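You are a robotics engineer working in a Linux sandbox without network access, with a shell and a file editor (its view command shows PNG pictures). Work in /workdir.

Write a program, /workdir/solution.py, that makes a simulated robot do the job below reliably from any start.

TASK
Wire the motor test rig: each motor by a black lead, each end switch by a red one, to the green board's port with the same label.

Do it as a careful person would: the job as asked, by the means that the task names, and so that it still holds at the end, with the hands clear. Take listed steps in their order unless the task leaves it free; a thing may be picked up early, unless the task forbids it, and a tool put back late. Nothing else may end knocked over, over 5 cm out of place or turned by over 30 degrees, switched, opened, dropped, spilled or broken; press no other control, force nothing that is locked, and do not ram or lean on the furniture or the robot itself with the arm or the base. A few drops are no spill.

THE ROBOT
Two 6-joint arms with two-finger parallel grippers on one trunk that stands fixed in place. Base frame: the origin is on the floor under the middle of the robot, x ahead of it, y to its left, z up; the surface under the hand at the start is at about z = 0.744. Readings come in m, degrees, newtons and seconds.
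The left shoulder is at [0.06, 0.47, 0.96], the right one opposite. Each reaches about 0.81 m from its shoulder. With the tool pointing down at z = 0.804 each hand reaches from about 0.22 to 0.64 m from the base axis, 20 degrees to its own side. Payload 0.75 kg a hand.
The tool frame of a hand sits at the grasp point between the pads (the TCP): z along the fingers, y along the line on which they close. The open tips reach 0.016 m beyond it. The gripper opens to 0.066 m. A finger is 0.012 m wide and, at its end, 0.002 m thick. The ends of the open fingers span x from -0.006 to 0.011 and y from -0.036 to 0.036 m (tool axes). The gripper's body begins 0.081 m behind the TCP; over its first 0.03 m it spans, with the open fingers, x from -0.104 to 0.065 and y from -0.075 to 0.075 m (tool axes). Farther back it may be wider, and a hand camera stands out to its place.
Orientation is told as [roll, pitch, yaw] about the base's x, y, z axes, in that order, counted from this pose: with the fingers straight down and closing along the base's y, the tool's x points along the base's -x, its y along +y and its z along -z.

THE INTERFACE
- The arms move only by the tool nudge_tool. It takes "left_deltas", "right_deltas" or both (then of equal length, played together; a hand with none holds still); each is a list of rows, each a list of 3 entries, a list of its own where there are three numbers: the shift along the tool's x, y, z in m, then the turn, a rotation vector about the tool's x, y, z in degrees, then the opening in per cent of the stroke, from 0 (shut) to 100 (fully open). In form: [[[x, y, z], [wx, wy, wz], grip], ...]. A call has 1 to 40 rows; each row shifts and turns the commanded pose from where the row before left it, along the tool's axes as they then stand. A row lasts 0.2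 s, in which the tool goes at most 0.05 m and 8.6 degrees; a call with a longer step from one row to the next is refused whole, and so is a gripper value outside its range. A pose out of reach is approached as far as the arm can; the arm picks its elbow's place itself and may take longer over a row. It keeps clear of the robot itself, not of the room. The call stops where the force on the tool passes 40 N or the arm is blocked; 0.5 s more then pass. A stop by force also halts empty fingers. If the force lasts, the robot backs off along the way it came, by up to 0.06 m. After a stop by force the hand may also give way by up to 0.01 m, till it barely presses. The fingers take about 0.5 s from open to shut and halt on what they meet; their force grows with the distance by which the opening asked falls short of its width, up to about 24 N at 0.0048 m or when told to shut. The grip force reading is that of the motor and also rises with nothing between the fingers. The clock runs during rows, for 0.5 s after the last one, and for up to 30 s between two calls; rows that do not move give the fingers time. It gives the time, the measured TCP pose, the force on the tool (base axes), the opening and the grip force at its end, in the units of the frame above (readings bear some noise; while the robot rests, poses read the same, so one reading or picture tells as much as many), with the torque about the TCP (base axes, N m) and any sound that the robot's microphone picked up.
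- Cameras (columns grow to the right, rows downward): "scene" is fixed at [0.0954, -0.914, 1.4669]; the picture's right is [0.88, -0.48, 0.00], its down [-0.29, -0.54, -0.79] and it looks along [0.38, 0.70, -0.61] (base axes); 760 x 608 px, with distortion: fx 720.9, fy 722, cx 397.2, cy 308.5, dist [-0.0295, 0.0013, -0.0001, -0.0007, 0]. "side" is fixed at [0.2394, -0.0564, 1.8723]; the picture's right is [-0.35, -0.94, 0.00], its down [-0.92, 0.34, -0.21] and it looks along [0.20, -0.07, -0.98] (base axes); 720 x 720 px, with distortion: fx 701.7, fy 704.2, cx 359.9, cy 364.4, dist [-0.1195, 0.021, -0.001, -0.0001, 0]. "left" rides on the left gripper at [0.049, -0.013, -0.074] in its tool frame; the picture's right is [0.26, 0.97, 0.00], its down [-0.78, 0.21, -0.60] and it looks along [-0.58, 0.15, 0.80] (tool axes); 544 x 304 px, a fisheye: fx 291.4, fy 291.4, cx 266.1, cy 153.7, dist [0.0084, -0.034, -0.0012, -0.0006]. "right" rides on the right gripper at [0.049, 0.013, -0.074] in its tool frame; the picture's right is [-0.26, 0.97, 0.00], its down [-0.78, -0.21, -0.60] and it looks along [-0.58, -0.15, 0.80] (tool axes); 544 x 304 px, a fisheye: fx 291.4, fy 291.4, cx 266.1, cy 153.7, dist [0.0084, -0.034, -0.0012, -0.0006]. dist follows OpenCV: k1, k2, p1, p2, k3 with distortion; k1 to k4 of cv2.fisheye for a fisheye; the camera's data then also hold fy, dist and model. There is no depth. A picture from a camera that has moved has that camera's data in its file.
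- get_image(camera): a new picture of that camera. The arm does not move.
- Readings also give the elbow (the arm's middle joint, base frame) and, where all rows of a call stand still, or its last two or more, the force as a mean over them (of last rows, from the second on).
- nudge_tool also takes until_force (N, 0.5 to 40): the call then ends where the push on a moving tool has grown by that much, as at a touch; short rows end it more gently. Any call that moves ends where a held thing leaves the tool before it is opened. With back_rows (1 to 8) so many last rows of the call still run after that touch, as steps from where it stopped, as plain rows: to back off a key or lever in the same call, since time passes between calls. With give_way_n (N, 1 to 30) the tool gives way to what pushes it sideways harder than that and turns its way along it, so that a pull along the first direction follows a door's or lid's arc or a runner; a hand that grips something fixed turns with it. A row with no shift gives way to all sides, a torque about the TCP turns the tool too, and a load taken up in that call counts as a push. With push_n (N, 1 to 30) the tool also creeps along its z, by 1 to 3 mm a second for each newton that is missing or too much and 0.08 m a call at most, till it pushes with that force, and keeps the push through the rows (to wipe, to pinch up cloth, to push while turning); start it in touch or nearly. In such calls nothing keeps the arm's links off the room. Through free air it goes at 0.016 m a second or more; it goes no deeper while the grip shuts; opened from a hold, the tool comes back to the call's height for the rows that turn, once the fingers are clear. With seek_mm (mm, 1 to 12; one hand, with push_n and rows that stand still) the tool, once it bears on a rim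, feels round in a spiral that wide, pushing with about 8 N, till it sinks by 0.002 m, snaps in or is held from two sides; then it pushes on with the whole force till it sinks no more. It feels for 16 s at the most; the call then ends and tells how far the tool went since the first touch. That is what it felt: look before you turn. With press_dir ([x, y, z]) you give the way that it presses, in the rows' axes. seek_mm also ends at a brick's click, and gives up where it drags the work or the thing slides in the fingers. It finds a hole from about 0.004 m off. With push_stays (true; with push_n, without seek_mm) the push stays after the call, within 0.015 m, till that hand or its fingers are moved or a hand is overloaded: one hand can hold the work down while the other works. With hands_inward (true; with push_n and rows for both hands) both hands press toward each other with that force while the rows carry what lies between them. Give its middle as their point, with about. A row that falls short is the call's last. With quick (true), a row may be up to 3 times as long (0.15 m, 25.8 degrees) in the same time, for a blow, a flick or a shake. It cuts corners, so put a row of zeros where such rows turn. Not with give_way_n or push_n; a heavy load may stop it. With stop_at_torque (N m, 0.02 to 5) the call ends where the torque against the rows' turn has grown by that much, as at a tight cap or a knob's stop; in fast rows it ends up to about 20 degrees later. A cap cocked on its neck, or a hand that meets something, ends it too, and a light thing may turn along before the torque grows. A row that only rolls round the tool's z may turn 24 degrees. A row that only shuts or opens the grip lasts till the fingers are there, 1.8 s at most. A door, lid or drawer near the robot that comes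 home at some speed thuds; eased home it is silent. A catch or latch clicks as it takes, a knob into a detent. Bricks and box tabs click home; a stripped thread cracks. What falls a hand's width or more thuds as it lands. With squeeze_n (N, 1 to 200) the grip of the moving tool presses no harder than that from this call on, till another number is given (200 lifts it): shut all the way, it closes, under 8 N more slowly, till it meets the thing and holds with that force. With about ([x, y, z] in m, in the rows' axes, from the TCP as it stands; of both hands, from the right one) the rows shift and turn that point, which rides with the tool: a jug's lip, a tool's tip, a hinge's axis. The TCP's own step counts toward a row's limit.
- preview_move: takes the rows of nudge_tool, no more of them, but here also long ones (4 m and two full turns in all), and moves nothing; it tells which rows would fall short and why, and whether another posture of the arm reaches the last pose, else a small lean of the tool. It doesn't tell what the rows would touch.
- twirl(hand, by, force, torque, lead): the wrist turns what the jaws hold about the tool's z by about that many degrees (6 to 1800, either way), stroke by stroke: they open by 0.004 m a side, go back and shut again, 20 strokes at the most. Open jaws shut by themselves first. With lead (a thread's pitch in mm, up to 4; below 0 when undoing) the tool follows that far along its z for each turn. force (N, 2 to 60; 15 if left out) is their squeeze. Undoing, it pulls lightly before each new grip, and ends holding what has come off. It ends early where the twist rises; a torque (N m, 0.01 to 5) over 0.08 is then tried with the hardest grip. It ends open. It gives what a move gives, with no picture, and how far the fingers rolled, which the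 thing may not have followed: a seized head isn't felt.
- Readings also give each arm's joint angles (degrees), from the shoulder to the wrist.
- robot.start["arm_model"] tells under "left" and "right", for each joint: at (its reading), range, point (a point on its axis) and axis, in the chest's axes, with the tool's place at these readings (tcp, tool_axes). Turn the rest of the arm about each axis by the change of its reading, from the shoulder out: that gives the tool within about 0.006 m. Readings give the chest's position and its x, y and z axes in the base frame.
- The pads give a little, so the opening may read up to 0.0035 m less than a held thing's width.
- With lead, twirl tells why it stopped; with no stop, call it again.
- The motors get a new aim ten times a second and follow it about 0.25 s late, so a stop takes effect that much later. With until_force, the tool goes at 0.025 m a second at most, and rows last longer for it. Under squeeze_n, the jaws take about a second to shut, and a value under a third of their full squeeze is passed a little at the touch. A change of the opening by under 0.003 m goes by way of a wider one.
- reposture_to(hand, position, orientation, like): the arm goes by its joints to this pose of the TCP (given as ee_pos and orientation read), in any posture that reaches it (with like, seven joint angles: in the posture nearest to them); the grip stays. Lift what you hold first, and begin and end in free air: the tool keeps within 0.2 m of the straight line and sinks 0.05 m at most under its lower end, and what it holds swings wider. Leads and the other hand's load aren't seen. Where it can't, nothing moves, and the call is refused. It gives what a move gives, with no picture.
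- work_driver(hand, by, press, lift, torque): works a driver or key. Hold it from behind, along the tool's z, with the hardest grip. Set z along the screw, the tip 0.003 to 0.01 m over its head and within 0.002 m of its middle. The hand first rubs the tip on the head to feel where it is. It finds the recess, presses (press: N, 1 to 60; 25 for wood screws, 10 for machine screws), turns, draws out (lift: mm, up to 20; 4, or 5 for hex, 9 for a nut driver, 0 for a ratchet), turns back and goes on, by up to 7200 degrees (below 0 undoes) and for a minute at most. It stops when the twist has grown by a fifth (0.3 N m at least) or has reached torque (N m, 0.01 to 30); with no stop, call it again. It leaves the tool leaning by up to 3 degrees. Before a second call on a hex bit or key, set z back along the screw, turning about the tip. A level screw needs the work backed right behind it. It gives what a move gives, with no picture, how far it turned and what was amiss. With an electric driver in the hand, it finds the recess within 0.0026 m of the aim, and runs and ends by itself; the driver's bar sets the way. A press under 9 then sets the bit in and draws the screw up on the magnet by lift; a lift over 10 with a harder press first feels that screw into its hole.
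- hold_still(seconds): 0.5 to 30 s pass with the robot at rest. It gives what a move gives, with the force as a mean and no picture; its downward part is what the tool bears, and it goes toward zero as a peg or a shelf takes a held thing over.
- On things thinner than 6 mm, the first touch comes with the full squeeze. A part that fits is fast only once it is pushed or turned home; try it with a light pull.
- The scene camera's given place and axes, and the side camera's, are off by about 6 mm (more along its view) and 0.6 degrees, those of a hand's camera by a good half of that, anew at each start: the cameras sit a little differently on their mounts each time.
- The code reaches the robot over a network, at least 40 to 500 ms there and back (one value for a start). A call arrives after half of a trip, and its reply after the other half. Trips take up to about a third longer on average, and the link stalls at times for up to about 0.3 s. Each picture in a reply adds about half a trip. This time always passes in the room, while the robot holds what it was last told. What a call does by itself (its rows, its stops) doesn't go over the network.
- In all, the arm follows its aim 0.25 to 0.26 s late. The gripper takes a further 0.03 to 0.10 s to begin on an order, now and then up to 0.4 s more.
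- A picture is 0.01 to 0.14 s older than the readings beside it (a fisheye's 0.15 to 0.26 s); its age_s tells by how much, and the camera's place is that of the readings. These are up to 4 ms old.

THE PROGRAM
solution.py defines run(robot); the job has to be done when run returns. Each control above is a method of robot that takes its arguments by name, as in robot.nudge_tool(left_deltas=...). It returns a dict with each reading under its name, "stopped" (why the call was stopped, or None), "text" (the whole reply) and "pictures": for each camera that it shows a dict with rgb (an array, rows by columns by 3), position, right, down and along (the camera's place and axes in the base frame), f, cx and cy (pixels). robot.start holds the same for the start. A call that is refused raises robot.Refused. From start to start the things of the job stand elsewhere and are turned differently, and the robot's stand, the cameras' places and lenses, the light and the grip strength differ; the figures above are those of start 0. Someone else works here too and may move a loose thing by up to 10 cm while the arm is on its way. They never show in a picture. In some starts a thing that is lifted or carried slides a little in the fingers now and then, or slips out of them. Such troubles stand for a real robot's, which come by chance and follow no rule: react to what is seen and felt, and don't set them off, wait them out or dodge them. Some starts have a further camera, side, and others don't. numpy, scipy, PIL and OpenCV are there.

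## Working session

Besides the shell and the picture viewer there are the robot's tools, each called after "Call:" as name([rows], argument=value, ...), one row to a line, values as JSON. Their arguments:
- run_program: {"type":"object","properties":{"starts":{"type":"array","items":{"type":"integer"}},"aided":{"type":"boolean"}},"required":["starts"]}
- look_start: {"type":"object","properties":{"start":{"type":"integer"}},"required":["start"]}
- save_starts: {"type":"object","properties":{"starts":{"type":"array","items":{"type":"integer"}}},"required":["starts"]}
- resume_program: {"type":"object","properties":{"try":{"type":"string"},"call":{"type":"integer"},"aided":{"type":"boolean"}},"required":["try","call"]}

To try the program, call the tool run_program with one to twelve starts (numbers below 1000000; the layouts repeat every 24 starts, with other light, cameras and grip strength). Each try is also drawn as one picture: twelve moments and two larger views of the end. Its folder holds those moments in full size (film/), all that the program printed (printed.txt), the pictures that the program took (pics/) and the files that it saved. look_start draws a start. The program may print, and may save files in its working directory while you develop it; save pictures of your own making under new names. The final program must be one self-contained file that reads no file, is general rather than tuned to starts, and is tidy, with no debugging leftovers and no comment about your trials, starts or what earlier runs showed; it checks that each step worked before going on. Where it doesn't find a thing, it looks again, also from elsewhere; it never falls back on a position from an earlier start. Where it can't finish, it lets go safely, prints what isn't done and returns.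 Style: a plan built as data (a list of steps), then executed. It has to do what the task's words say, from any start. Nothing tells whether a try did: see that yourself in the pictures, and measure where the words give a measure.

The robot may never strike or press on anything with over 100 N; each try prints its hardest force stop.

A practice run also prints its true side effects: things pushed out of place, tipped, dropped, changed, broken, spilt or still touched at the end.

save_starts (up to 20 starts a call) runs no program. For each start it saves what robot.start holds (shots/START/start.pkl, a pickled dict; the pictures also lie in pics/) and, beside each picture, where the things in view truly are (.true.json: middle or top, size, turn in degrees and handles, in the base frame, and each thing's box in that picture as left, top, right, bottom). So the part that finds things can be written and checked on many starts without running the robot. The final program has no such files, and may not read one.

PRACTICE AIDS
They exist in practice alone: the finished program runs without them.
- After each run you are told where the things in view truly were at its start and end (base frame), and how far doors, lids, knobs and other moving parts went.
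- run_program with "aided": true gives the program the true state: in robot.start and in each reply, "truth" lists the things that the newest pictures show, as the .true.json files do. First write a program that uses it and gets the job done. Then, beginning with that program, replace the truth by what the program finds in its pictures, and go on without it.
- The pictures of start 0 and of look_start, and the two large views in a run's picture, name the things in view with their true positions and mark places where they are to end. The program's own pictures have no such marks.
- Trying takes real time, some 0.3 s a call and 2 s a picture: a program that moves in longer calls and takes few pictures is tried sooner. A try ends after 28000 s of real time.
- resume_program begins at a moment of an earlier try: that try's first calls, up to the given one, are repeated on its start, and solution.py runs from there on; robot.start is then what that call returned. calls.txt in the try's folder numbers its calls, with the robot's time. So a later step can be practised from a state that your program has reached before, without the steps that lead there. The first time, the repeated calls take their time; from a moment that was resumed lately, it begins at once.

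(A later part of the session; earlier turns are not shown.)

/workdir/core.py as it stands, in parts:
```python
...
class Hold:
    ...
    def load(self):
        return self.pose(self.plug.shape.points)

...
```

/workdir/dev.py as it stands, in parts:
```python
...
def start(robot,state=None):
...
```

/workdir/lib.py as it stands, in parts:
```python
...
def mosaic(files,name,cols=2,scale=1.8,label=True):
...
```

```bash
cd /workdir && cat lay2.py lib.py off.py ed.py stats.py build.sh; ls runs | tail -8; ls runs/024_start17 | head -20; ls v | wc -l
```

```text
import pickle,numpy as np,cv2
L=pickle.load(open('layouts.pkl','rb'))
ims=[]
for n,(x,y,yaw,T) in L.items():
    im=np.full((150,440,3),235,np.uint8)
    px=lambda p:(int(220-(p[1]-y)*400),int(135-(p[0]-x)*400))
    cv2.rectangle(im,px((x+.08,y+.33)),px((x-.08,y-.33)),(150,200,220),-1); cv2.line(im,px((x+.322,y+.6)),px((x+.322,y-.6)),(0,0,0),1)
    for yy in(.285,.215,.142,.06,.02):
        for s in(1,-1): cv2.circle(im,px((x-.02,y+s*yy)),2,(0,0,0),-1)
    for t in T:
        c=(0,0,220) if 'switch' in t['name'] else (30,30,30)
        if 'lead' in t['name']: cv2.line(im,px(t['corners'][0]),px(t['corners'][1]),c,1,cv2.LINE_AA)
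        else: cv2.circle(im,px(t['centre']),3,c,1)
    cv2.putText(im,f'{n} ({x:.2f},{y:.2f})',(2,145),0,0.4,(200,0,0),1)
    ims.append(np.pad(im,((1,1),(1,1),(0,0))))
cv2.imwrite('v/lay.png',np.vstack([np.hstack(ims[i:i+3]) for i in range(0,24,3)]))
import pickle, json, numpy as np, cv2
def load(s): return pickle.load(open(f'/workdir/shots/{s}/start.pkl','rb'))
def save(n,rgb): cv2.imwrite(f'/workdir/v/{n}.png',rgb[...,::-1])
import glob,os
def mosaic(files,name,cols=2,scale=1.8,label=True):
    ims=[]
    for f in files:
        im=cv2.imread(f) if isinstance(f,str) else f[...,::-1].copy()
        im=cv2.resize(im,None,fx=scale,fy=scale,interpolation=cv2.INTER_CUBIC if scale>1 else cv2.INTER_AREA)
        if label and isinstance(f,str): cv2.putText(im,os.path.basename(f)[:-4],(4,16),0,0.55,(0,255,255),1)
        ims.append(im)
    H=max(i.shape[0] for i in ims);W=max(i.shape[1] for i in ims)
    ims=[np.pad(i,((0,H-i.shape[0]),(0,W-i.shape[1]),(0,0))) for i in ims]
    while len(ims)%cols: ims.append(np.zeros_like(ims[0]))
    cv2.imwrite(f'/workdir/v/{name}.png',np.vstack([np.hstack(ims[i:i+cols]) for i in range(0,len(ims),cols)]))
from scipy.spatial.transform import Rotation as Rot
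R0=np.diag([-1.,1,-1])
def ori(rpy): return Rot.from_euler('xyz',rpy,degrees=True).as_matrix()@R0
def loadpic(f):
    d=json.load(open(f[:-4]+'.json')); d['rgb']=cv2.imread(f)[...,::-1].copy(); return d
def camR(c): return np.array([c['right'],c['down'],c['along']],float).T
def proj(c,P):
    q=(np.asarray(P,float)-np.array(c['position']))@camR(c); k=c['dist']
    if c['model']=='fisheye':
        r=np.hypot(q[...,0],q[...,1])+1e-12; t=np.arctan2(r,q[...,2]); td=t*(1+k[0]*t**2+k[1]*t**4+k[2]*t**6+k[3]*t**8)
        x,y=q[...,0]/r*td,q[...,1]/r*td
    else:
        a,b=q[...,0]/q[...,2],q[...,1]/q[...,2]; r2=a*a+b*b; s=1+k[0]*r2+k[1]*r2**2+k[4]*r2**3
        x=a*s+2*k[2]*a*b+k[3]*(r2+2*a*a); y=b*s+k[2]*(r2+2*b*b)+2*k[3]*a*b
    return np.stack([c['f']*x+c['cx'],c['fy']*y+c['cy']],-1)
def warp(c,P):
    uv=proj(c,P).astype(np.float32); return cv2.remap(c['rgb'],uv[...,0],uv[...,1],cv2.INTER_CUBIC)
"""offline restore of a job + survey from a run dir"""
import sys,pickle,glob,numpy as np
sys.path.insert(0,'/workdir')
import dev,core
from core import *
class Dummy: pass
def restore(d,sn):
    st=max(f for f in glob.glob(d+'/st[0-9]*.pkl') if int(f.split('/st')[-1][:-4])<=sn) if True else None
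    st=sorted((int(f.split('/st')[-1][:-4]),f) for f in glob.glob(d+'/st[0-9]*.pkl') if int(f.split('/st')[-1][:-4])<=sn)[-1][1]
    D=pickle.load(open(st,'rb')); job=Job.__new__(Job); job.arms={}
    for s,x in D.pop('arms').items():
        a=Arm.__new__(Arm); a.__dict__.update(x); job.arms[s]=a
    job.__dict__.update(D); dev.CAL[0]=job.calibration
    views=[dev.loadview(d,n) for n in pickle.load(open(f'{d}/s{sn:03d}.pkl','rb'))['views']]
    return job,views
def survey(job,views):
    tethers={o:-job.towards(o) for o in job.filled if job.partner[o] not in job.filled}
    S=Survey(views,job.rig,job.wall,job.filled)
    for w in (False,True): S.pair(w,{o:v for o,v in tethers.items() if WIDE[o]==w},job.bystanders)
    job.room=Room(job.rig,job.wall,job.filled,job.arches,S.plugs)
    return S
def sub(f,*pairs):
    f='/workdir/'+f; s=open(f).read()
    for a,b in zip(pairs[::2],pairs[1::2]):
        assert s.count(a)==1,(f,a,s.count(a)); s=s.replace(a,b)
    open(f,'w').write(s)
def cut(f,start,end,new):
    f='/workdir/'+f; s=open(f).read(); assert s.count(start)==1,(start,s.count(start)); i=s.index(start); j=s.index(end,i+1) if end else len(s)
    open(f,'w').write(s[:i]+new+s[j:])
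import re,sys,glob
for d in sys.argv[1:]:
  for f in sorted(glob.glob(f'runs/{d}*/log.txt')):
    L=open(f).read().split('\n'); print('==',f)
    cur=''
    def pl(s):
        m=re.search(r'(\w+)\[(.*?)\]h(-?\d+)',s); v=[float(x) for x in m[2].split()]; return f'{m[1]}{v[0]:.0f},{v[1]:.0f}'+(f',z{v[2]:.0f}' if v[2]>8 else '')+f'h{m[3]}'
    for l in L:
        if l.startswith('> ') and 'advance(' in l:
            if cur: print(cur)
            m=re.search(r'#(\d+) advance\((\d+)',l); cur=f'#{m[1]} P{m[2]}:'
        elif l.startswith('   survey'):
            m=re.search(r'(s\d+) views (\d+) plugs (\d+) mated (\d+)',l); cur+=f' {m[1]} v{m[2]} n{m[3]}/{m[4]}'
        elif l.startswith('< choose'):
            cur+=' ch '+pl(l)+('' if l.endswith('None)') else ' top')
        elif l.startswith('> ') and 'pick(' in l:
            cur+=' pick '+pl(l)+('>'+l.split(',')[-1].split(')')[0]).replace('None','mv')
        elif l.startswith('   grasp'): cur+=' '+l.split()[1][0].upper()+l.split()[2][5:]
        elif l.startswith('   held#'):
            m=re.search(r'b(-?\d+) pinch\[(.*?)\] sc (\S+)',l); v=[float(x) for x in m[2].split()]; cur+=f' {m[1]}/{-v[1]:.0f}/{m[3][2:]}'
        elif l.startswith('> ') and 'pivot(' in l: cur+=' PV'+l.split('],')[1].split(',')[0]
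        elif l.startswith('> ') and 'set_down(' in l: cur+=' DOWN'
        elif l.startswith('> ') and 'draw_out(' in l: cur+=' DRAW'
        elif l.startswith('   filled'): cur+=' CHECK'+l.split('filled')[1].replace(' ','')
        elif l.startswith('  !'):
            m=re.search(r'#(\d+) \S+ heard=(.*) stopped=(.*)',l); w=re.search(r'\[(.*)\]',m[3])
            cur+=' '+(m[2].upper()+'#'+m[1] if m[2] not in('None','snap') else 'snap' if m[2]=='snap' else 'MISS' if w else 'STOP#'+m[1]+':'+m[3][:40])+(str([round(float(x)*1000) for x in w[1].split(',')]).replace(' ','') if w else '')
        elif 'TROUBLE' in l and ('advance' in l): cur+=' !'+l.split('TROUBLE')[1]
    print(cur)
cd /workdir; cat parts/p*.py > core.py; python3 -m pyflakes core.py 2>/dev/null | head; cd /tmp; python3 -c "import runpy; runpy.run_path('/workdir/solution.py')['run']" && echo ok
022_start7
023_start7
024_start0
024_start1
024_start17
024_start22
024_start4
024_start7
calls.txt
d055.jpg
d057.jpg
d087.jpg
d089.jpg
d095.jpg
d098.jpg
d140.jpg
d142.jpg
d173.jpg
d175.jpg
d204.jpg
d206.jpg
d211.jpg
d214.jpg
d251.jpg
d253.jpg
d257.jpg
d260.jpg
d273.jpg
27
```

```bash
cd /workdir && python3 lay2.py && python3 stats.py 024_start17 024_start22 | cut -c1-260
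```

```text
== runs/024_start17/log.txt
#30 P5: s047 v8 n12/12 ch r120,14h-97 top pick B108,85h-111>mv R90 DOWN
#67 P5: s084 v8 n12/12 ch r119,14h-97 pick r119,14h-97>5 R61 61/16/76 58/15/53 PV42 snap[0,0,-4]
#116 P4: s133 v8 n11/10 ch r268,46h70 top pick B75,-160,z15h145>mv R90 DOWN
#151 P4: s168 v8 n11/10 ch r268,46h71 top pick B181,21h103>mv R90 DOWN
#184 P4: s201 v8 n11/10 ch r268,46h72 pick r268,46h72>4 R61 60/16/83 58/16/51 PV42 snap[0,1,-4]
#231 P11: s248 v8 n10/8 pick r137,-160h-79>11 R61 60/17/80 62/17/73 PV16 33/15/70 PV34 snap[0,-1,-4]
#289 P10: s306 v8 n9/8 pick r142,194h89>10 R61 59/15/76 57/15/40 35/12/42 PV42 snap[-1,0,-4]
#335 P7: s352 v8 n8/8 ch B203,278h84 pick B203,278h84>7 R57 55/15/78 59/15/43 32/13/43 PV42 snap[-1,1,-5]
#380 P2: s397 v8 n7/6 pick B142,-8h-85>2 R61 59/15/81 59/15/62 PV38 snap[0,0,-4]
#428 P8: s445 v8 n6/6 ch Be221,-264,z10h48 pick Be221,-264,z10h48>8 R-90 DOWN
#460 P8: s477 v8 n6/6 ch Be173,-230,z10h6 pick Be173,-230,z10h6>8 R-90 DOWN
#492 P8: s509 v8 n6/6 ch B251,-543h-87 pick B202,-199h104>mv R126 DOWN
#527 P8: s544 v8 n6/6 ch B242,-426h-93 pick B242,-426h-93>8 R61 67/17/77 64/17/67 PV22 21/17/54 PV20 snap[2,0,-3]
#588 P1: s605 v8 n5/4 pick B216,-56h61>1 R61 62/17/81 64/17/64 PV40 snap[0,0,-4]
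#633 P6: s665 v15 n2/2 ch B286,278h90 pick B286,278h90>6 ! the plug can't be reached
#670 P6: s702 v15 n2/2 ch B289,-71h-90 pick B289,-71h-90>6 R-123 DOWN
#720 P6: s752 v15 n2/2 ch B282,243h59 pick B282,243h59>6 R58 57/15/82 58/16/42 58/15/42 PV42 snap[0,1,-5]
#789 P0: s806 v8 n1/0 pick B182,83h-70>0 R61 61/15/77 61/15/56 PV40 snap[1,-1,-5]
#837 P9: s869 v15 n0/0 ! no lead can be taken
#869 P9: s901 v15 n0/0 ! no lead can be taken
#901 P9: s933 v15 n0/0 ! no lead can be taken
== runs/024_start22/log.txt
#31 P5: s048 v8 n12/12 ch r130,67h-89 pick r124,386h90>mv L90 DOWN
#61 P5: s078 v8 n12/12 ch r126,84h-91 pick r126,84h-91>5 R-110 DOWN
#93 P5: s110 v8 n12/12 ch r147,-195h-94 top pick r155,-124h47>mv R90 DOWN
#131 P5: s148 v8 n12/8 ch r184,-246h-23 pick r143,27h88>mv R70 DOWN
#167 P5: s184 v8 n12/12 ch r185,-157h-65 pick r185,-157h-65>5 R61 59/17/73 64/16/48 64/16/48 PV42 snap[0,0,-4]
#216 P4: s233 v8 n11/10 ch r222,-157h-17 top pick B191,-57h87>mv R90 DOWN
#257 P4: s289 v15 n10/6 ch r114,-396h-75 pick r114,-396h-75>4 R90 DOWN
#311 P4: s343 v15 n11/8 ch r224,-213h128 top pick r120,-429h149>mv R90 DOWN
#365 P4: s382 v8 n11/8 ch r228,-214h137 top pick B128,-467h-124>mv R90 DOWN
#403 P4: s420 v8 n11/8 ch r224,-211h128 top pick B128,-494h-116>mv R90 DOWN
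#444 P4: s461 v8 n11/8 ch r185,-485h-121 top pick r185,-485h-121>4 R90 DOWN
#479 P4: s511 v15 n11/8 ch r118,-449h143 top pick r118,-449h143>4 R90 DOWN
#534 P4: s551 v8 n11/6 ch r123,-462h148 top pick r123,-462h148>4 R90 DOWN
#570 P4: s587 v8 n11/8 ch r227,-242h117 top pick r227,-242h117>4 R90 DOWN
#605 P4: s622 v8 n11/8 ch r188,-168h91 top pick r188,-168h91>4 R64 65/17/73 61/16/42 59/16/42 PV42 61/15/65 PV42 snap[0,1,-4]
#677 P11: s709 v15 n10/8 pick r96,-182h-141>11 ! the fingers hold no plug
#718 P11: s750 v15 n10/8 pick r98,-182h-151>11 R90 DOWN
#765 P11: s782 v8 n10/8 pick r149,-187h-132>11 R67 DOWN
#797 P11: s814 v8 n9/6 pick r150,-192h-121>11 R61 DOWN
#831 P11: s848 v8 n10/6 pick r91,-162h-119>11 R61 DOWN
#865 P11: s882 v8 n10/8 DRAW POP#891 R36 DOWN CHECK[5]
#912 P4: s929 v8 n11/10 ch r168,144h122 top pick r168,144h122>4 L-106 DOWN
#950 P4: s967 v8 n11/10 ch r126,181h111 top pick r126,-118h-105>mv R-90 DOWN
#986 P4: s1018 v15 n10/8 ch r144,80h144 pick r144,80h144>4 L-123 DOWN
#1039 P4: s1057 v8 n11/10 ch r126,182h109 top pick r126,182h109>4 R63 62/19/79 61/18/48 61/18/47 PV42 snap[0,0,-4]
#1090 P11: s1107 v8 n10/8 pick r136,100h161>11 L-123 DOWN
```

View /workdir/v/lay.png

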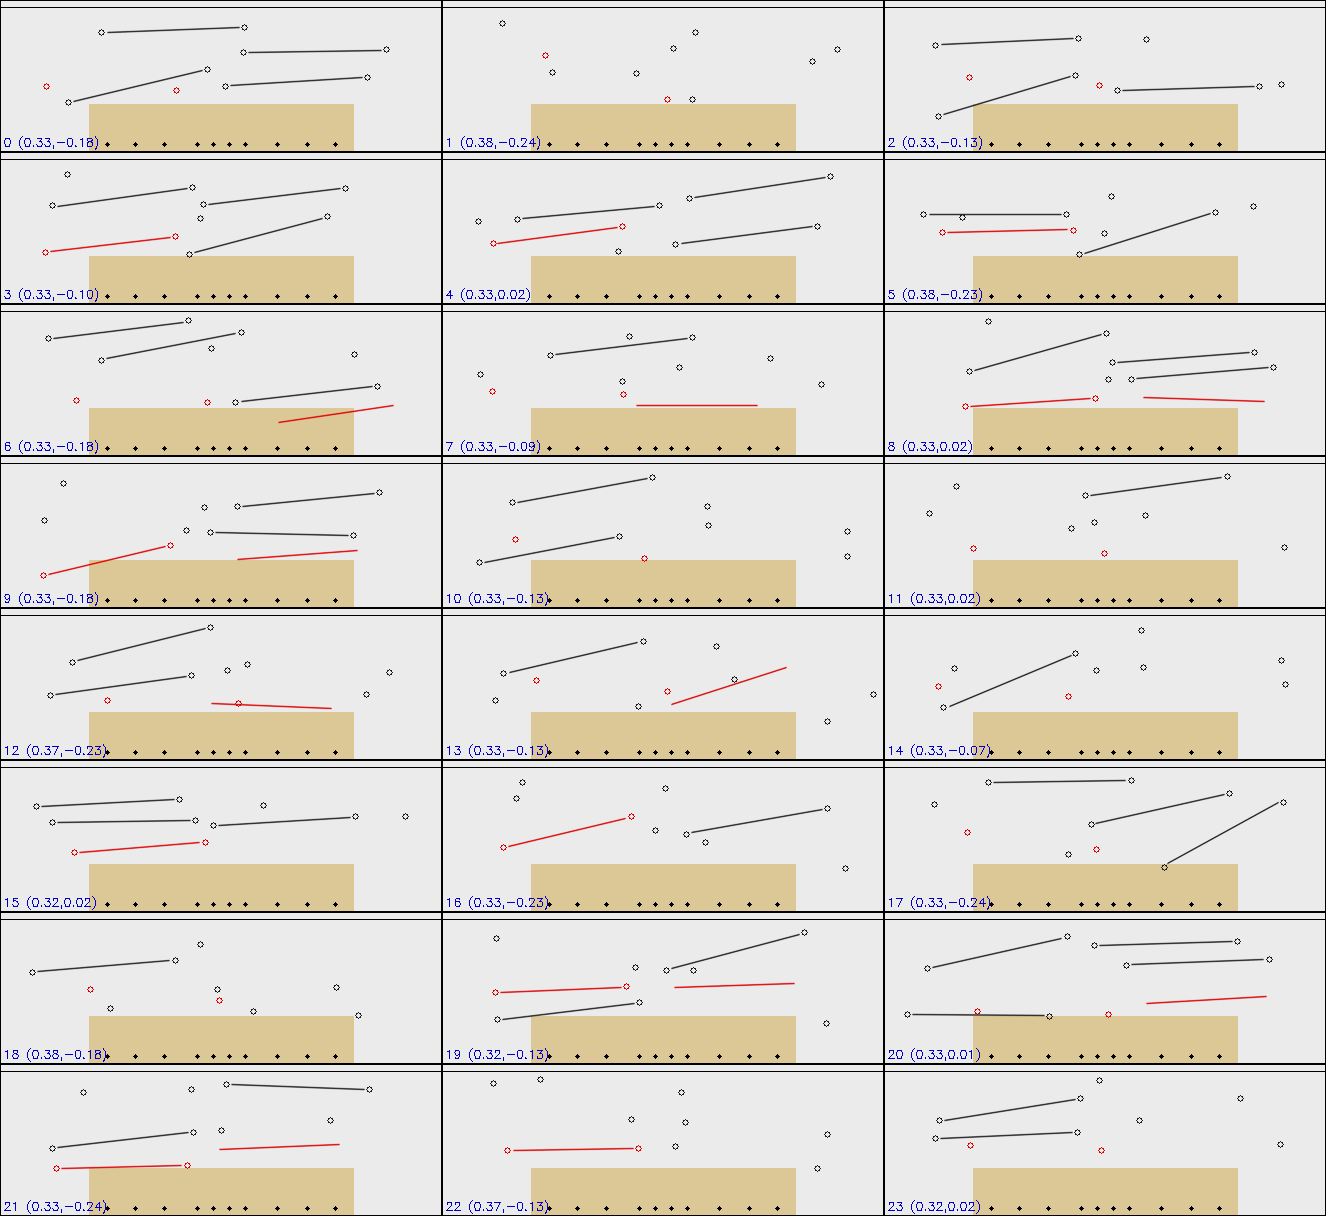

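```bash
cd /workdir && python3 -c "
import lib,glob
fs=[sorted(glob.glob(d+'/s[0-9]*.jpg'))[0] for d in sorted(glob.glob('runs/021_*'))+sorted(glob.glob('runs/024_*')) if glob.glob(d+'/s[0-9]*.jpg')]
print(fs)
lib.mosaic(fs[:12],'m',cols=2,scale=0.8)"
```

```text
['runs/021_start0/s047.jpg', 'runs/021_start1/s047.jpg', 'runs/021_start11/s039.jpg', 'runs/021_start14/s039.jpg', 'runs/021_start17/s047.jpg', 'runs/021_start22/s048.jpg', 'runs/021_start3/s039.jpg', 'runs/021_start4/s039.jpg', 'runs/021_start6/s039.jpg', 'runs/021_start7/s039.jpg', 'runs/021_start8/s039.jpg', 'runs/021_start9/s049.jpg', 'runs/024_start0/s047.jpg', 'runs/024_start1/s047.jpg', 'runs/024_start17/s047.jpg', 'runs/024_start22/s048.jpg', 'runs/024_start4/s039.jpg', 'runs/024_start7/s039.jpg']
```

View /workdir/v/m.png

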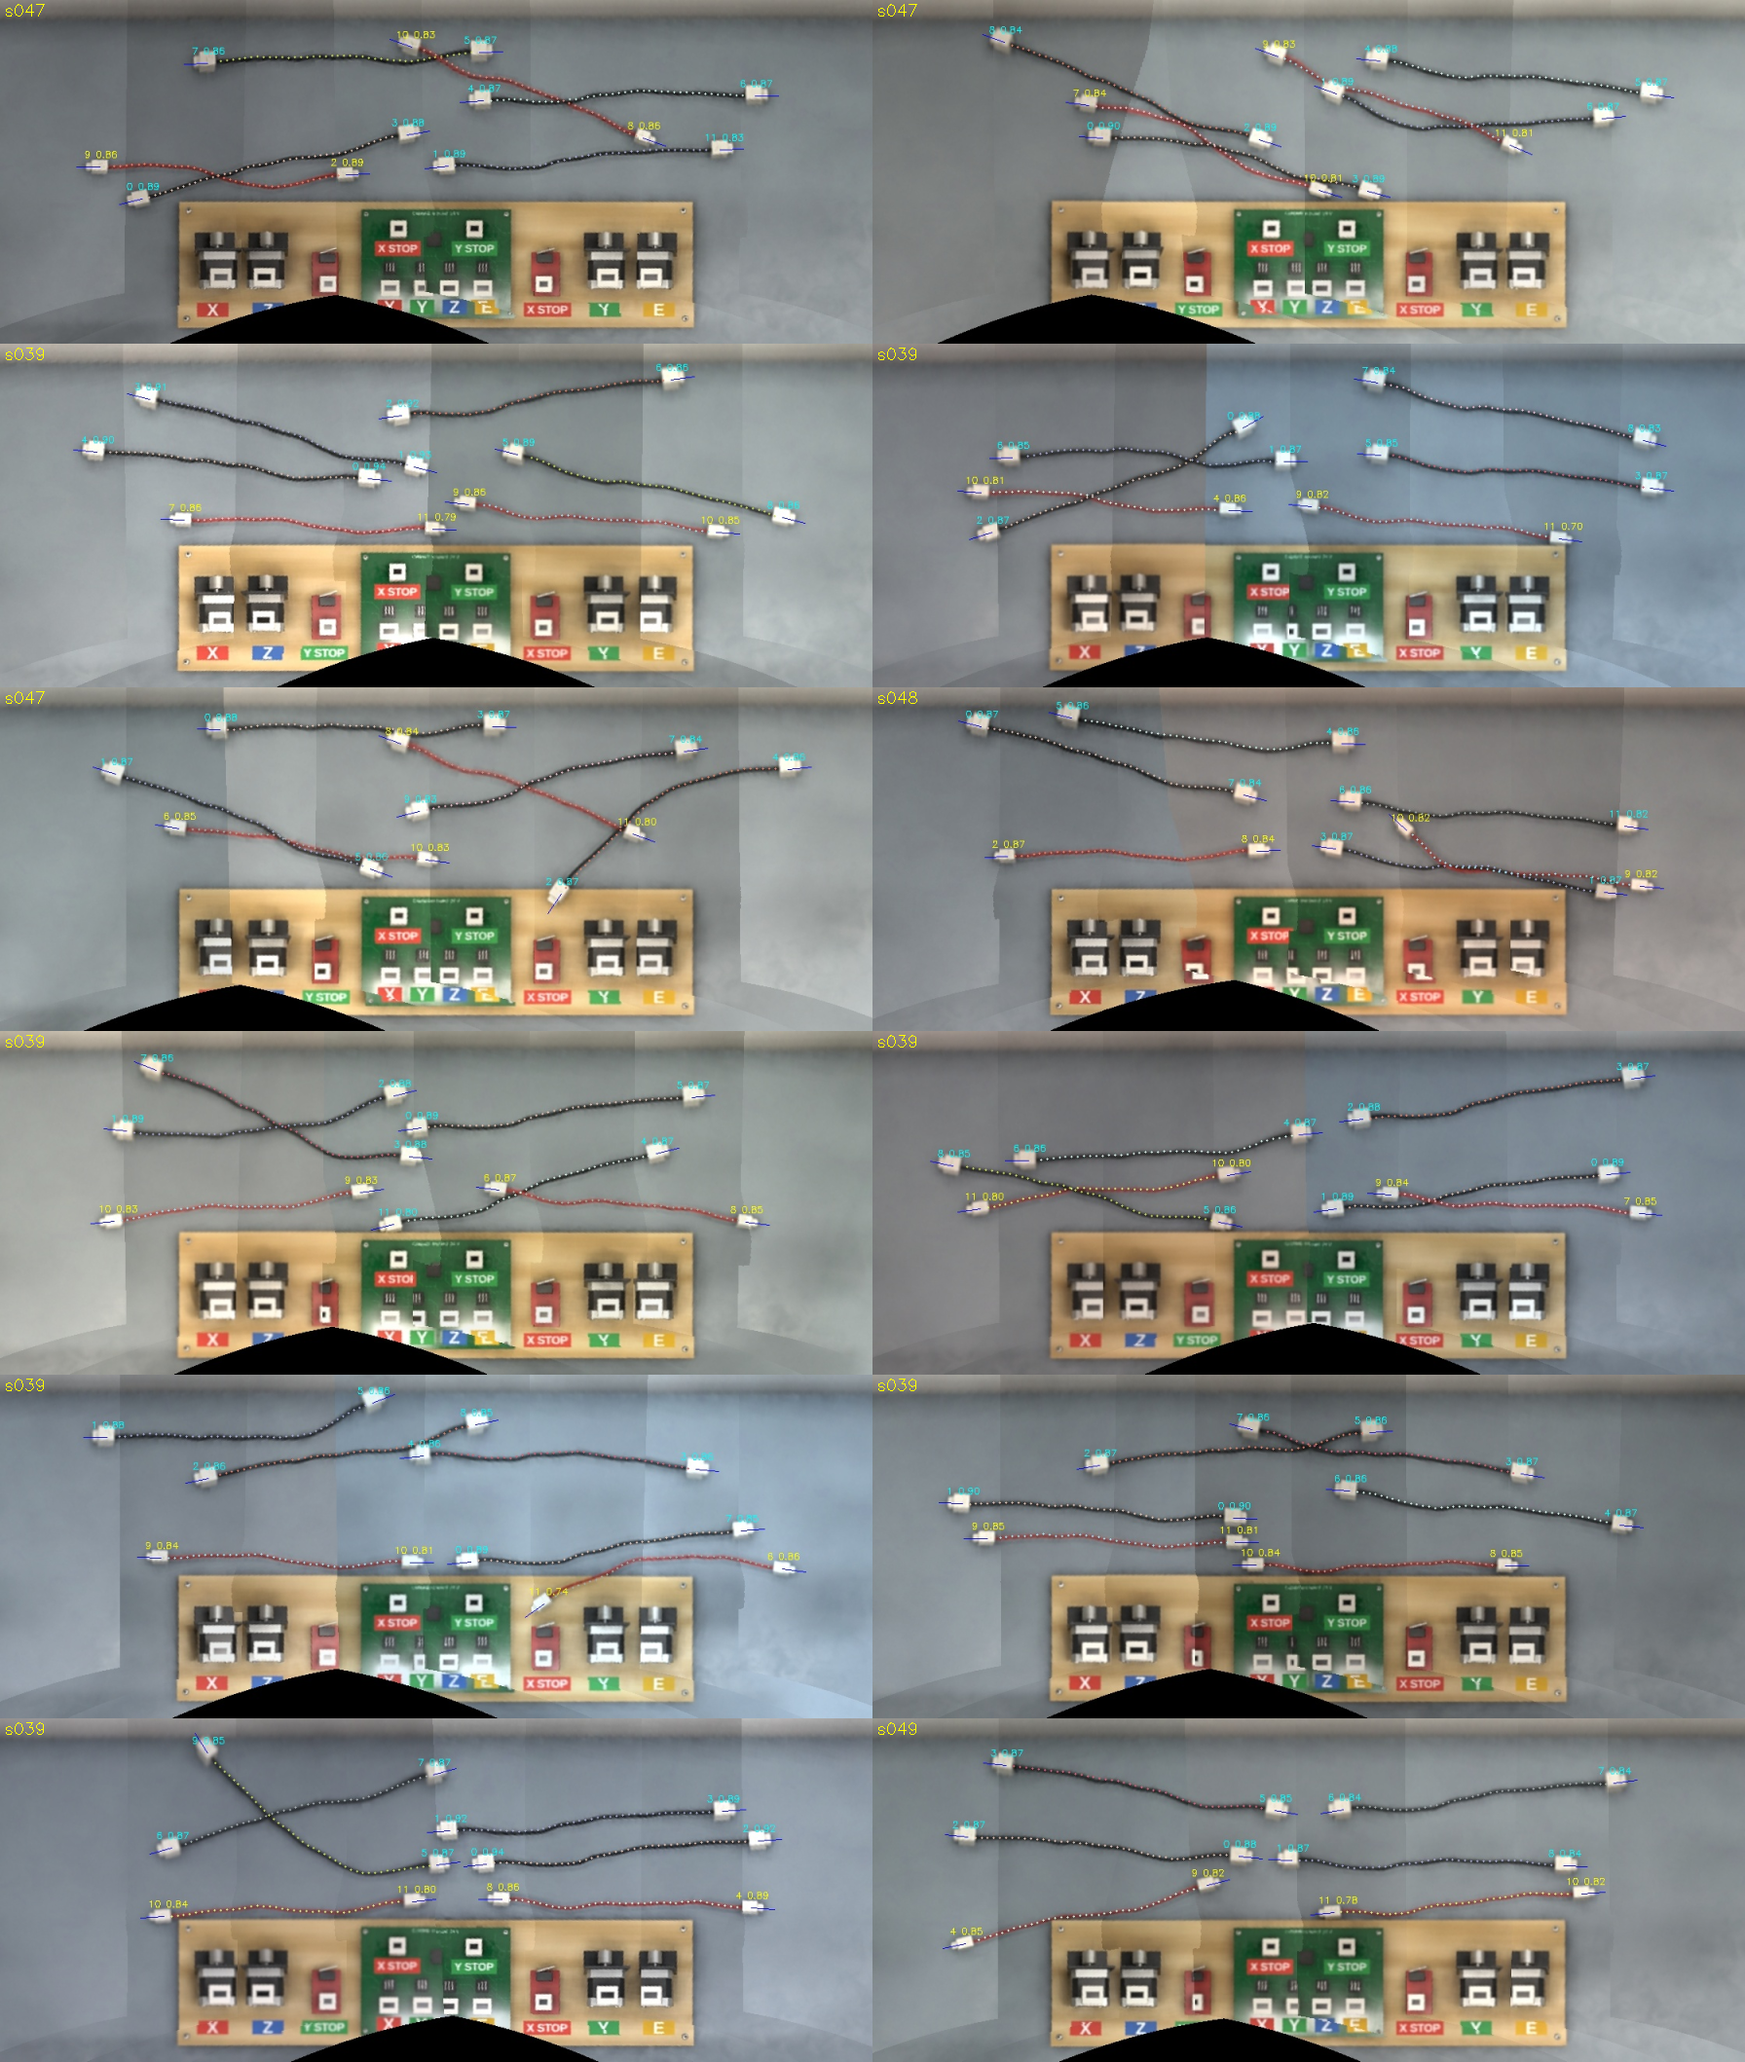

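```bash
cd /workdir && grep -n "seek_mm" -B22 -A10 old/parts_ctx6/p7_job.py | cut -c1-200; grep -n "within_reach" parts/*.py | cut -c1-90; sed -n 1,12p runs/024_start17/calls.txt | cut -c1-200
```

```text
334-        swing = wanted + (pinch() - end) / 0.000385
335-        arm.go(squeeze_n=200, rest=3)
336-        arm.shift(0.008 * ahead + 0.004 * UP, 0.015 * (UP + ahead), 0.02 * UP, step=0.02, rest=1)
337-        hold.pose = hold.pose.turned(about(1, swing - hold.swing), PINCH - [0, 0, 0.005]).shifted([0, 0, -0.001])
338-        self.look_at_held(0.0048, 12)
339-
340-    def plug_in(self, port, seat):
341-        """Comes down on the near side of the wiring, sweeps leads off the port and pushes the plug till it snaps."""
342-        hold, arm, ahead = self.hold, self.hold.arm, self.rig.R[:, 0]
343-        upright = self.rig.inv @ seat
344-        over = lambda height, x=0.0: (self.rig @ upright).shifted((NOSE + height) * UP + x * ahead) @ hold.pose.inv
345-        roofed = PORTS[port, 0] < 0 and any(spans(link, PORTS[port, 1], 0.06) for link in self.arches)
346-        self.travel(arm, over(0.05, -0.045) if roofed else over(0.025, -0.02))
347-        for attempt, (height, sweep) in enumerate(((0.005, (-0.02, 0)), (0.003, (-0.02, -0.005, 0.012)), (0.003, (0.015, 0, -0.012)), (0.006, (0,)))):
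348-            if attempt:
349-                arm.settle(over(0.025, -0.025), tries=1)
350-            self.look_at_held(0.0012, 4, doubt=0 if attempt else 0.12)
351-            for x in sweep:
352-                arm.settle(over(height, x), tries=1)
353-            arm.look()
354-            arm.settle(over(0.003), within=0.001, tries=3, point=hold.tip)
355-            snaps = arm.heard.count("snap")
356:            arm.go(rest=5, push_n=14, seek_mm=4, press_dir=(-UP @ arm.aim.R).tolist())
357-            if arm.heard.count("snap") > snaps:
358-                break
359-            arm.shift(0.03 * UP, step=0.01, rest=1)
360-            arm.anchor()
361-        else:
362-            raise Trouble("the plug doesn't snap into the port")
363-        self.filled.add(port)
364-        self.room = Room(self.rig, self.wall, self.filled, self.arches)
365-        self.let_go(hold.plug.shape.width + 0.01, -arm.pose.R[:, 2])
366-        arm.shift(0.015 * UP + (-0.025 if PORTS[port, 0] < 0 else 0.025) * ahead, step=0.02)
parts/p3_arm.py:34:def within_reach(side, pose, twist=75):
parts/p6_room.py:105:        if not within_reach(side, pose):
parts/p6_room.py:133:            if within_reach(arm.side, pose) and self.fits(pose) and s
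parts/p7_job.py:81:        return next((pose for pose in poses if within_reach(side, pose)
parts/p7_job.py:118:            self.travel(arm, next(pose for pose in poses if sign * pos
parts/p7_job.py:190:            return within_reach(side, pose, 125) and self.calibration.
parts/p7_job.py:462:            if within_reach(arm.side, goal) and self.room.fits(goal) a
1 1.9 s reposture_to
2 7.1 s nudge_tool
3 7.9 s reposture_to
4 11.4 s nudge_tool
5 16.6 s nudge_tool
6 16.7 s get_image
7 21.4 s nudge_tool
8 21.5 s get_image
9 27.9 s nudge_tool
10 28.0 s get_image
11 33.5 s nudge_tool
12 36.6 s nudge_tool
```

```bash
cd /workdir && grep -h "err\|pivot\|look" runs/024_start17/log.txt | sed -n '/pivot/,+9p' | head -70 | cut -c1-150; python3 - <<'E'
import pickle
d=pickle.load(open('shots/0/start.pkl','rb')); print(d.keys()); print(d['text'][:600]); print([(j['range']) for j in d['arm_model']['left']['joints']] if 'joints' in d['arm_model']['left'] else d['arm_model']['left'])
E
```

```text
> #98 pivot([ 41.1 -50.   25.6],42,[ 41.1 -50.   22.6],36,36) 
     err [ 2.  -2.4 -0.2] goal [ 39.8 -49.8  54.9]
     err [2.2 1.3 0.2] goal [ 47.8 -49.8  52.9]
    #101 look r 89 0.64 s6 [-0.4  1.  -1. ] pinch [ 51.7 -50.4  54.6]
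     err [-0.3 -1.   0.2] goal [ 47.8 -49.8  51.9]
     err [0.3 1.1 0. ] goal [ 47.8 -49.8  47.4]
     err [1.2 0.  1.4] goal [ 39.1 -49.8  44.1]
    #118 look r 704 0.89 s0 [ 0.1 -0.1  0.1] pinch [ -4.2 198.5 224.7]
    #120 look r 688 0.86 s0 [0.  0.2 0.1] pinch [ -5.8  68.7 219.8]
    #122 look r 545 0.89 s0 [-0.1 -0.1  0.2] pinch [ -4.8 -65.6 223.3]
> #214 pivot([41.1 50.  25.6],42,[41.1 50.  22.6],36,36) 
     err [-0.7  0.1 -1.9] goal [39.  50.2 56.1]
     err [-0.2  0.3 -1.1] goal [47.  50.2 54.1]
    #217 look r 105 0.64 s2 [-0.4 -0.2 -1. ] pinch [48.6 50.  54.4]
     err [-2.8 -1.6 -2.2] goal [47.  50.2 53.1]
     err [-0.7  0.5 -0.2] goal [47.  50.2 48.6]
     err [ 1.7 -0.9  1.7] goal [38.7 50.2 45.1]
    #233 look r 690 0.87 s0 [ 0.1 -0.   0.2] pinch [ -3.3 199.4 223. ]
    #235 look r 673 0.85 s0 [ 0.1 -0.   0.2] pinch [ -5.6  68.8 220.2]
    #237 look r 538 0.87 s0 [-0.2 -0.3  0.1] pinch [ -5.2 -65.7 223.6]
> #260 pivot([ -10.5 -142.    18.8],16,[ -13.5 -142.    18.8],16,28) 
     err [-0.6 -1.1  0.1] goal [  -0.6 -141.6   47.8]
     err [ 1.3 -0.5  0.3] goal [   7.4 -141.6   45.8]
    #263 look r 128 0.69 s0 [-0.4  0.2 -0.2] pinch [  10.4 -143.3   46.5]
     err [1.2 1.1 0.8] goal [   7.4 -141.6   44.8]
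     err [-0.1 -0.5 -0.4] goal [   7.4 -141.6   35.3]
     err [1.2 0.8 0.5] goal [  -9.  -141.7   41.2]
    #273 look r 275 0.75 s1 [-0.4  0.3 -0.3] pinch [ -15.5 -145.    69.5]
> #273 pivot([ -25.  -142.    23.8],34,[ -25.  -142.    20.8],34,34) 
     err [-2.9 -0.3 -2.2] goal [ -33.3 -141.8   53.8]
> #318 pivot([-25.  142.   23.8],42,[-25.  142.   20.8],36,36) 
     err [-1.4 -1.5 -2.2] goal [-22.6 141.9  51.7]
     err [-0.7  1.3  0.4] goal [-14.6 141.9  49.7]
    #321 look r 240 0.67 s2 [-0.   0.6 -0.8] pinch [-13.9 142.1  51.4]
     err [-0.8  0.2 -0.8] goal [-14.6 141.9  48.7]
     err [-0.7  1.5 -0.3] goal [-14.6 141.9  44.2]
     err [3.1 0.5 1.2] goal [-22.3 141.9  42.2]
    #337 look r 667 0.84 s0 [-0.1 -0.2  0.1] pinch [ -8.3 201.2 223.5]
    #339 look r 632 0.80 s0 [ 0.1 -0.   0.2] pinch [ -4.6  68.6 220.6]
    #341 look r 488 0.82 s0 [-0.1 -0.3 -0.2] pinch [ -4.1 -66.6 224. ]
> #364 pivot([-19.1 215.   59.8],42,[-19.1 215.   56.8],36,36) 
     err [-1.2 -2.2 -1. ] goal [-21.4 215.4  89.1]
     err [-0.2 -4.4 -3. ] goal [-13.4 215.4  87.1]
    #367 look r 184 0.62 s0 [-0.   0.1 -0.5] pinch [-12.6 210.3  84.9]
     err [-0.2 -0.2 -0. ] goal [-13.4 215.4  86.1]
     err [-0.5  0.4  1. ] goal [-13.4 215.4  81.6]
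     err [ 2.3 -0.3  1.3] goal [-19.2 215.4  78.4]
    #382 look r 645 0.82 s0 [ 0.  -0.5 -0.1] pinch [ -6.7 200.3 223.8]
    #384 look r 637 0.79 s0 [-0.1 -0.2 -0.1] pinch [ -6.4  68.1 220.6]
    #386 look r 478 0.79 s0 [-0.  -0.  -0.3] pinch [ -4.3 -65.4 223.8]
> #412 pivot([-30.  -20.   25.6],38,[-30.  -20.   22.6],36,36) 
     err [ 1.3  4.2 -0.2] goal [-28.2 -19.7  53.5]
     err [-0.1  0.9 -0.9] goal [-20.2 -19.7  51.5]
    #415 look r 247 0.69 s2 [ 0.1 -0.2 -1. ] pinch [-19.1 -19.5  51.8]
     err [-0.9 -0.1 -0.7] goal [-20.2 -19.7  50.5]
     err [-0.7  0.5 -0.2] goal [-20.2 -19.7  46. ]
     err [1.4 0.5 1.4] goal [-29.2 -19.7  44. ]
    #430 look r 636 0.81 s0 [-0.1 -0.2  0.1] pinch [ -3.4 198.4 223.5]
    #432 look r 597 0.75 s0 [-0.  -0.1  0.1] pinch [ -5.3  69.1 220. ]
    #434 look r 477 0.77 s0 [-0.2 -0.2 -0.2] pinch [ -3.9 -65.5 223.8]
> #559 pivot([  -4.6 -215.    54.8],22,[  -7.6 -215.    54.8],22,34) 
     err [0.9 0.3 1.7] goal [   2.  -214.9   87.6]
     err [-0.  -0.4  0.1] goal [  10.  -214.9   85.6]
    #562 look r 116 0.75 s1 [-0.2  0.4 -0.8] pinch [  11.4 -216.3   86.5]
     err [-1.1 -0.7  0.6] goal [  10.  -214.9   84.6]
     err [ 0.7 -0.  -0.2] goal [  10.  -214.9   75.1]
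     err [-1.3 -0.2 -0.4] goal [  -8.3 -214.9   78.3]
    #572 look r 155 0.79 s1 [-0.4  0.5  0.2] pinch [ -14.6 -217.5  105. ]
> #572 pivot([ -19.1 -215.    59.8],20,[ -19.1 -215.    56.8],20,20) 
     err [-0.8 -0.2  0.2] goal [ -31.  -215.    91.8]
dict_keys(['stopped', 'text', 't', 'left_ee_pos', 'left_orientation', 'left_wrist_force', 'left_moment', 'left_opening', 'left_grip_force', 'left_joint angles', 'left_elbow', 'right_ee_pos', 'right_orientation', 'right_wrist_force', 'right_moment', 'right_opening', 'right_grip_force', 'right_joint angles', 'right_elbow', 'chest position', 'chest axes', 'pictures', 'arm_model'])
t: 0.0
left_ee_pos: [0.3502, 0.0417, 0.992]
left_orientation: [1.2, 0.8, -0.3]
left_wrist_force: [0.4, -0.2, -0.5]
left_moment: [-0.04, -0.01, 0.02]
left_opening: 0.0663
left_grip_force: 0.1
left_joint angles: [55.9, 35.7, 0.0, 50.0, 0.1, 95.8, 55.5]
left_elbow: [0.1839, 0.2852, 1.1685]
right_ee_pos: [0.2976, -0.192, 1.0905]
right_orientation: [-0.8, 0.6, 0.1]
right_wrist_force: [0.6, 0.5, 1.2]
right_moment: [0.01, 0.02, -0.01]
right_opening: 0.066
right_grip_force: 0.1
right_joint angles: [49.5, 2.2, 0.0, 81.5, 0.0, 97.3, 49.4]
right_elbow: [0.1066, -0.4155, 1.2556]
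chest position: [-0.0, -0.
{'at': [55.86, 35.69, 0.0, 49.96, 0.07, 95.8, 55.48], 'range': [[-175.0, 175.0], [-104.0, 70.0], [0.0, 0.0], [2.0, 178.0], [-175.0, 175.0], [-105.0, 126.0], [-175.0, 175.0]], 'point': [[0.06, 0.47, -0.048], [0.06, 0.47, 0.0], [0.06, 0.47, 0.0], [0.1854, 0.2851, 0.2089], [0.2973, 0.1201, 0.2241], [0.3533, 0.0375, 0.2317], [0.3517, 0.0396, 0.127]], 'axis': [[0.0, 0.0, -1.0], [0.8277, 0.5612, 0.0], [0.0, 0.0, 0.0], [0.8277, 0.5612, 0.0], [-0.5596, 0.8253, -0.0759], [0.8277, 0.5612, -0.0012], [0.0152, -0.0203, 0.9997]], 'slides': [False, False, False, False, False, False, False], 'tcp': [0.3503, 0.0416, 0.032], 'tool_axes': [[-0.9999, 0.0057, 0.0145], [0.006, 0.9998, 0.0202], [-0.0144, 0.0203, -0.9997]]}
```

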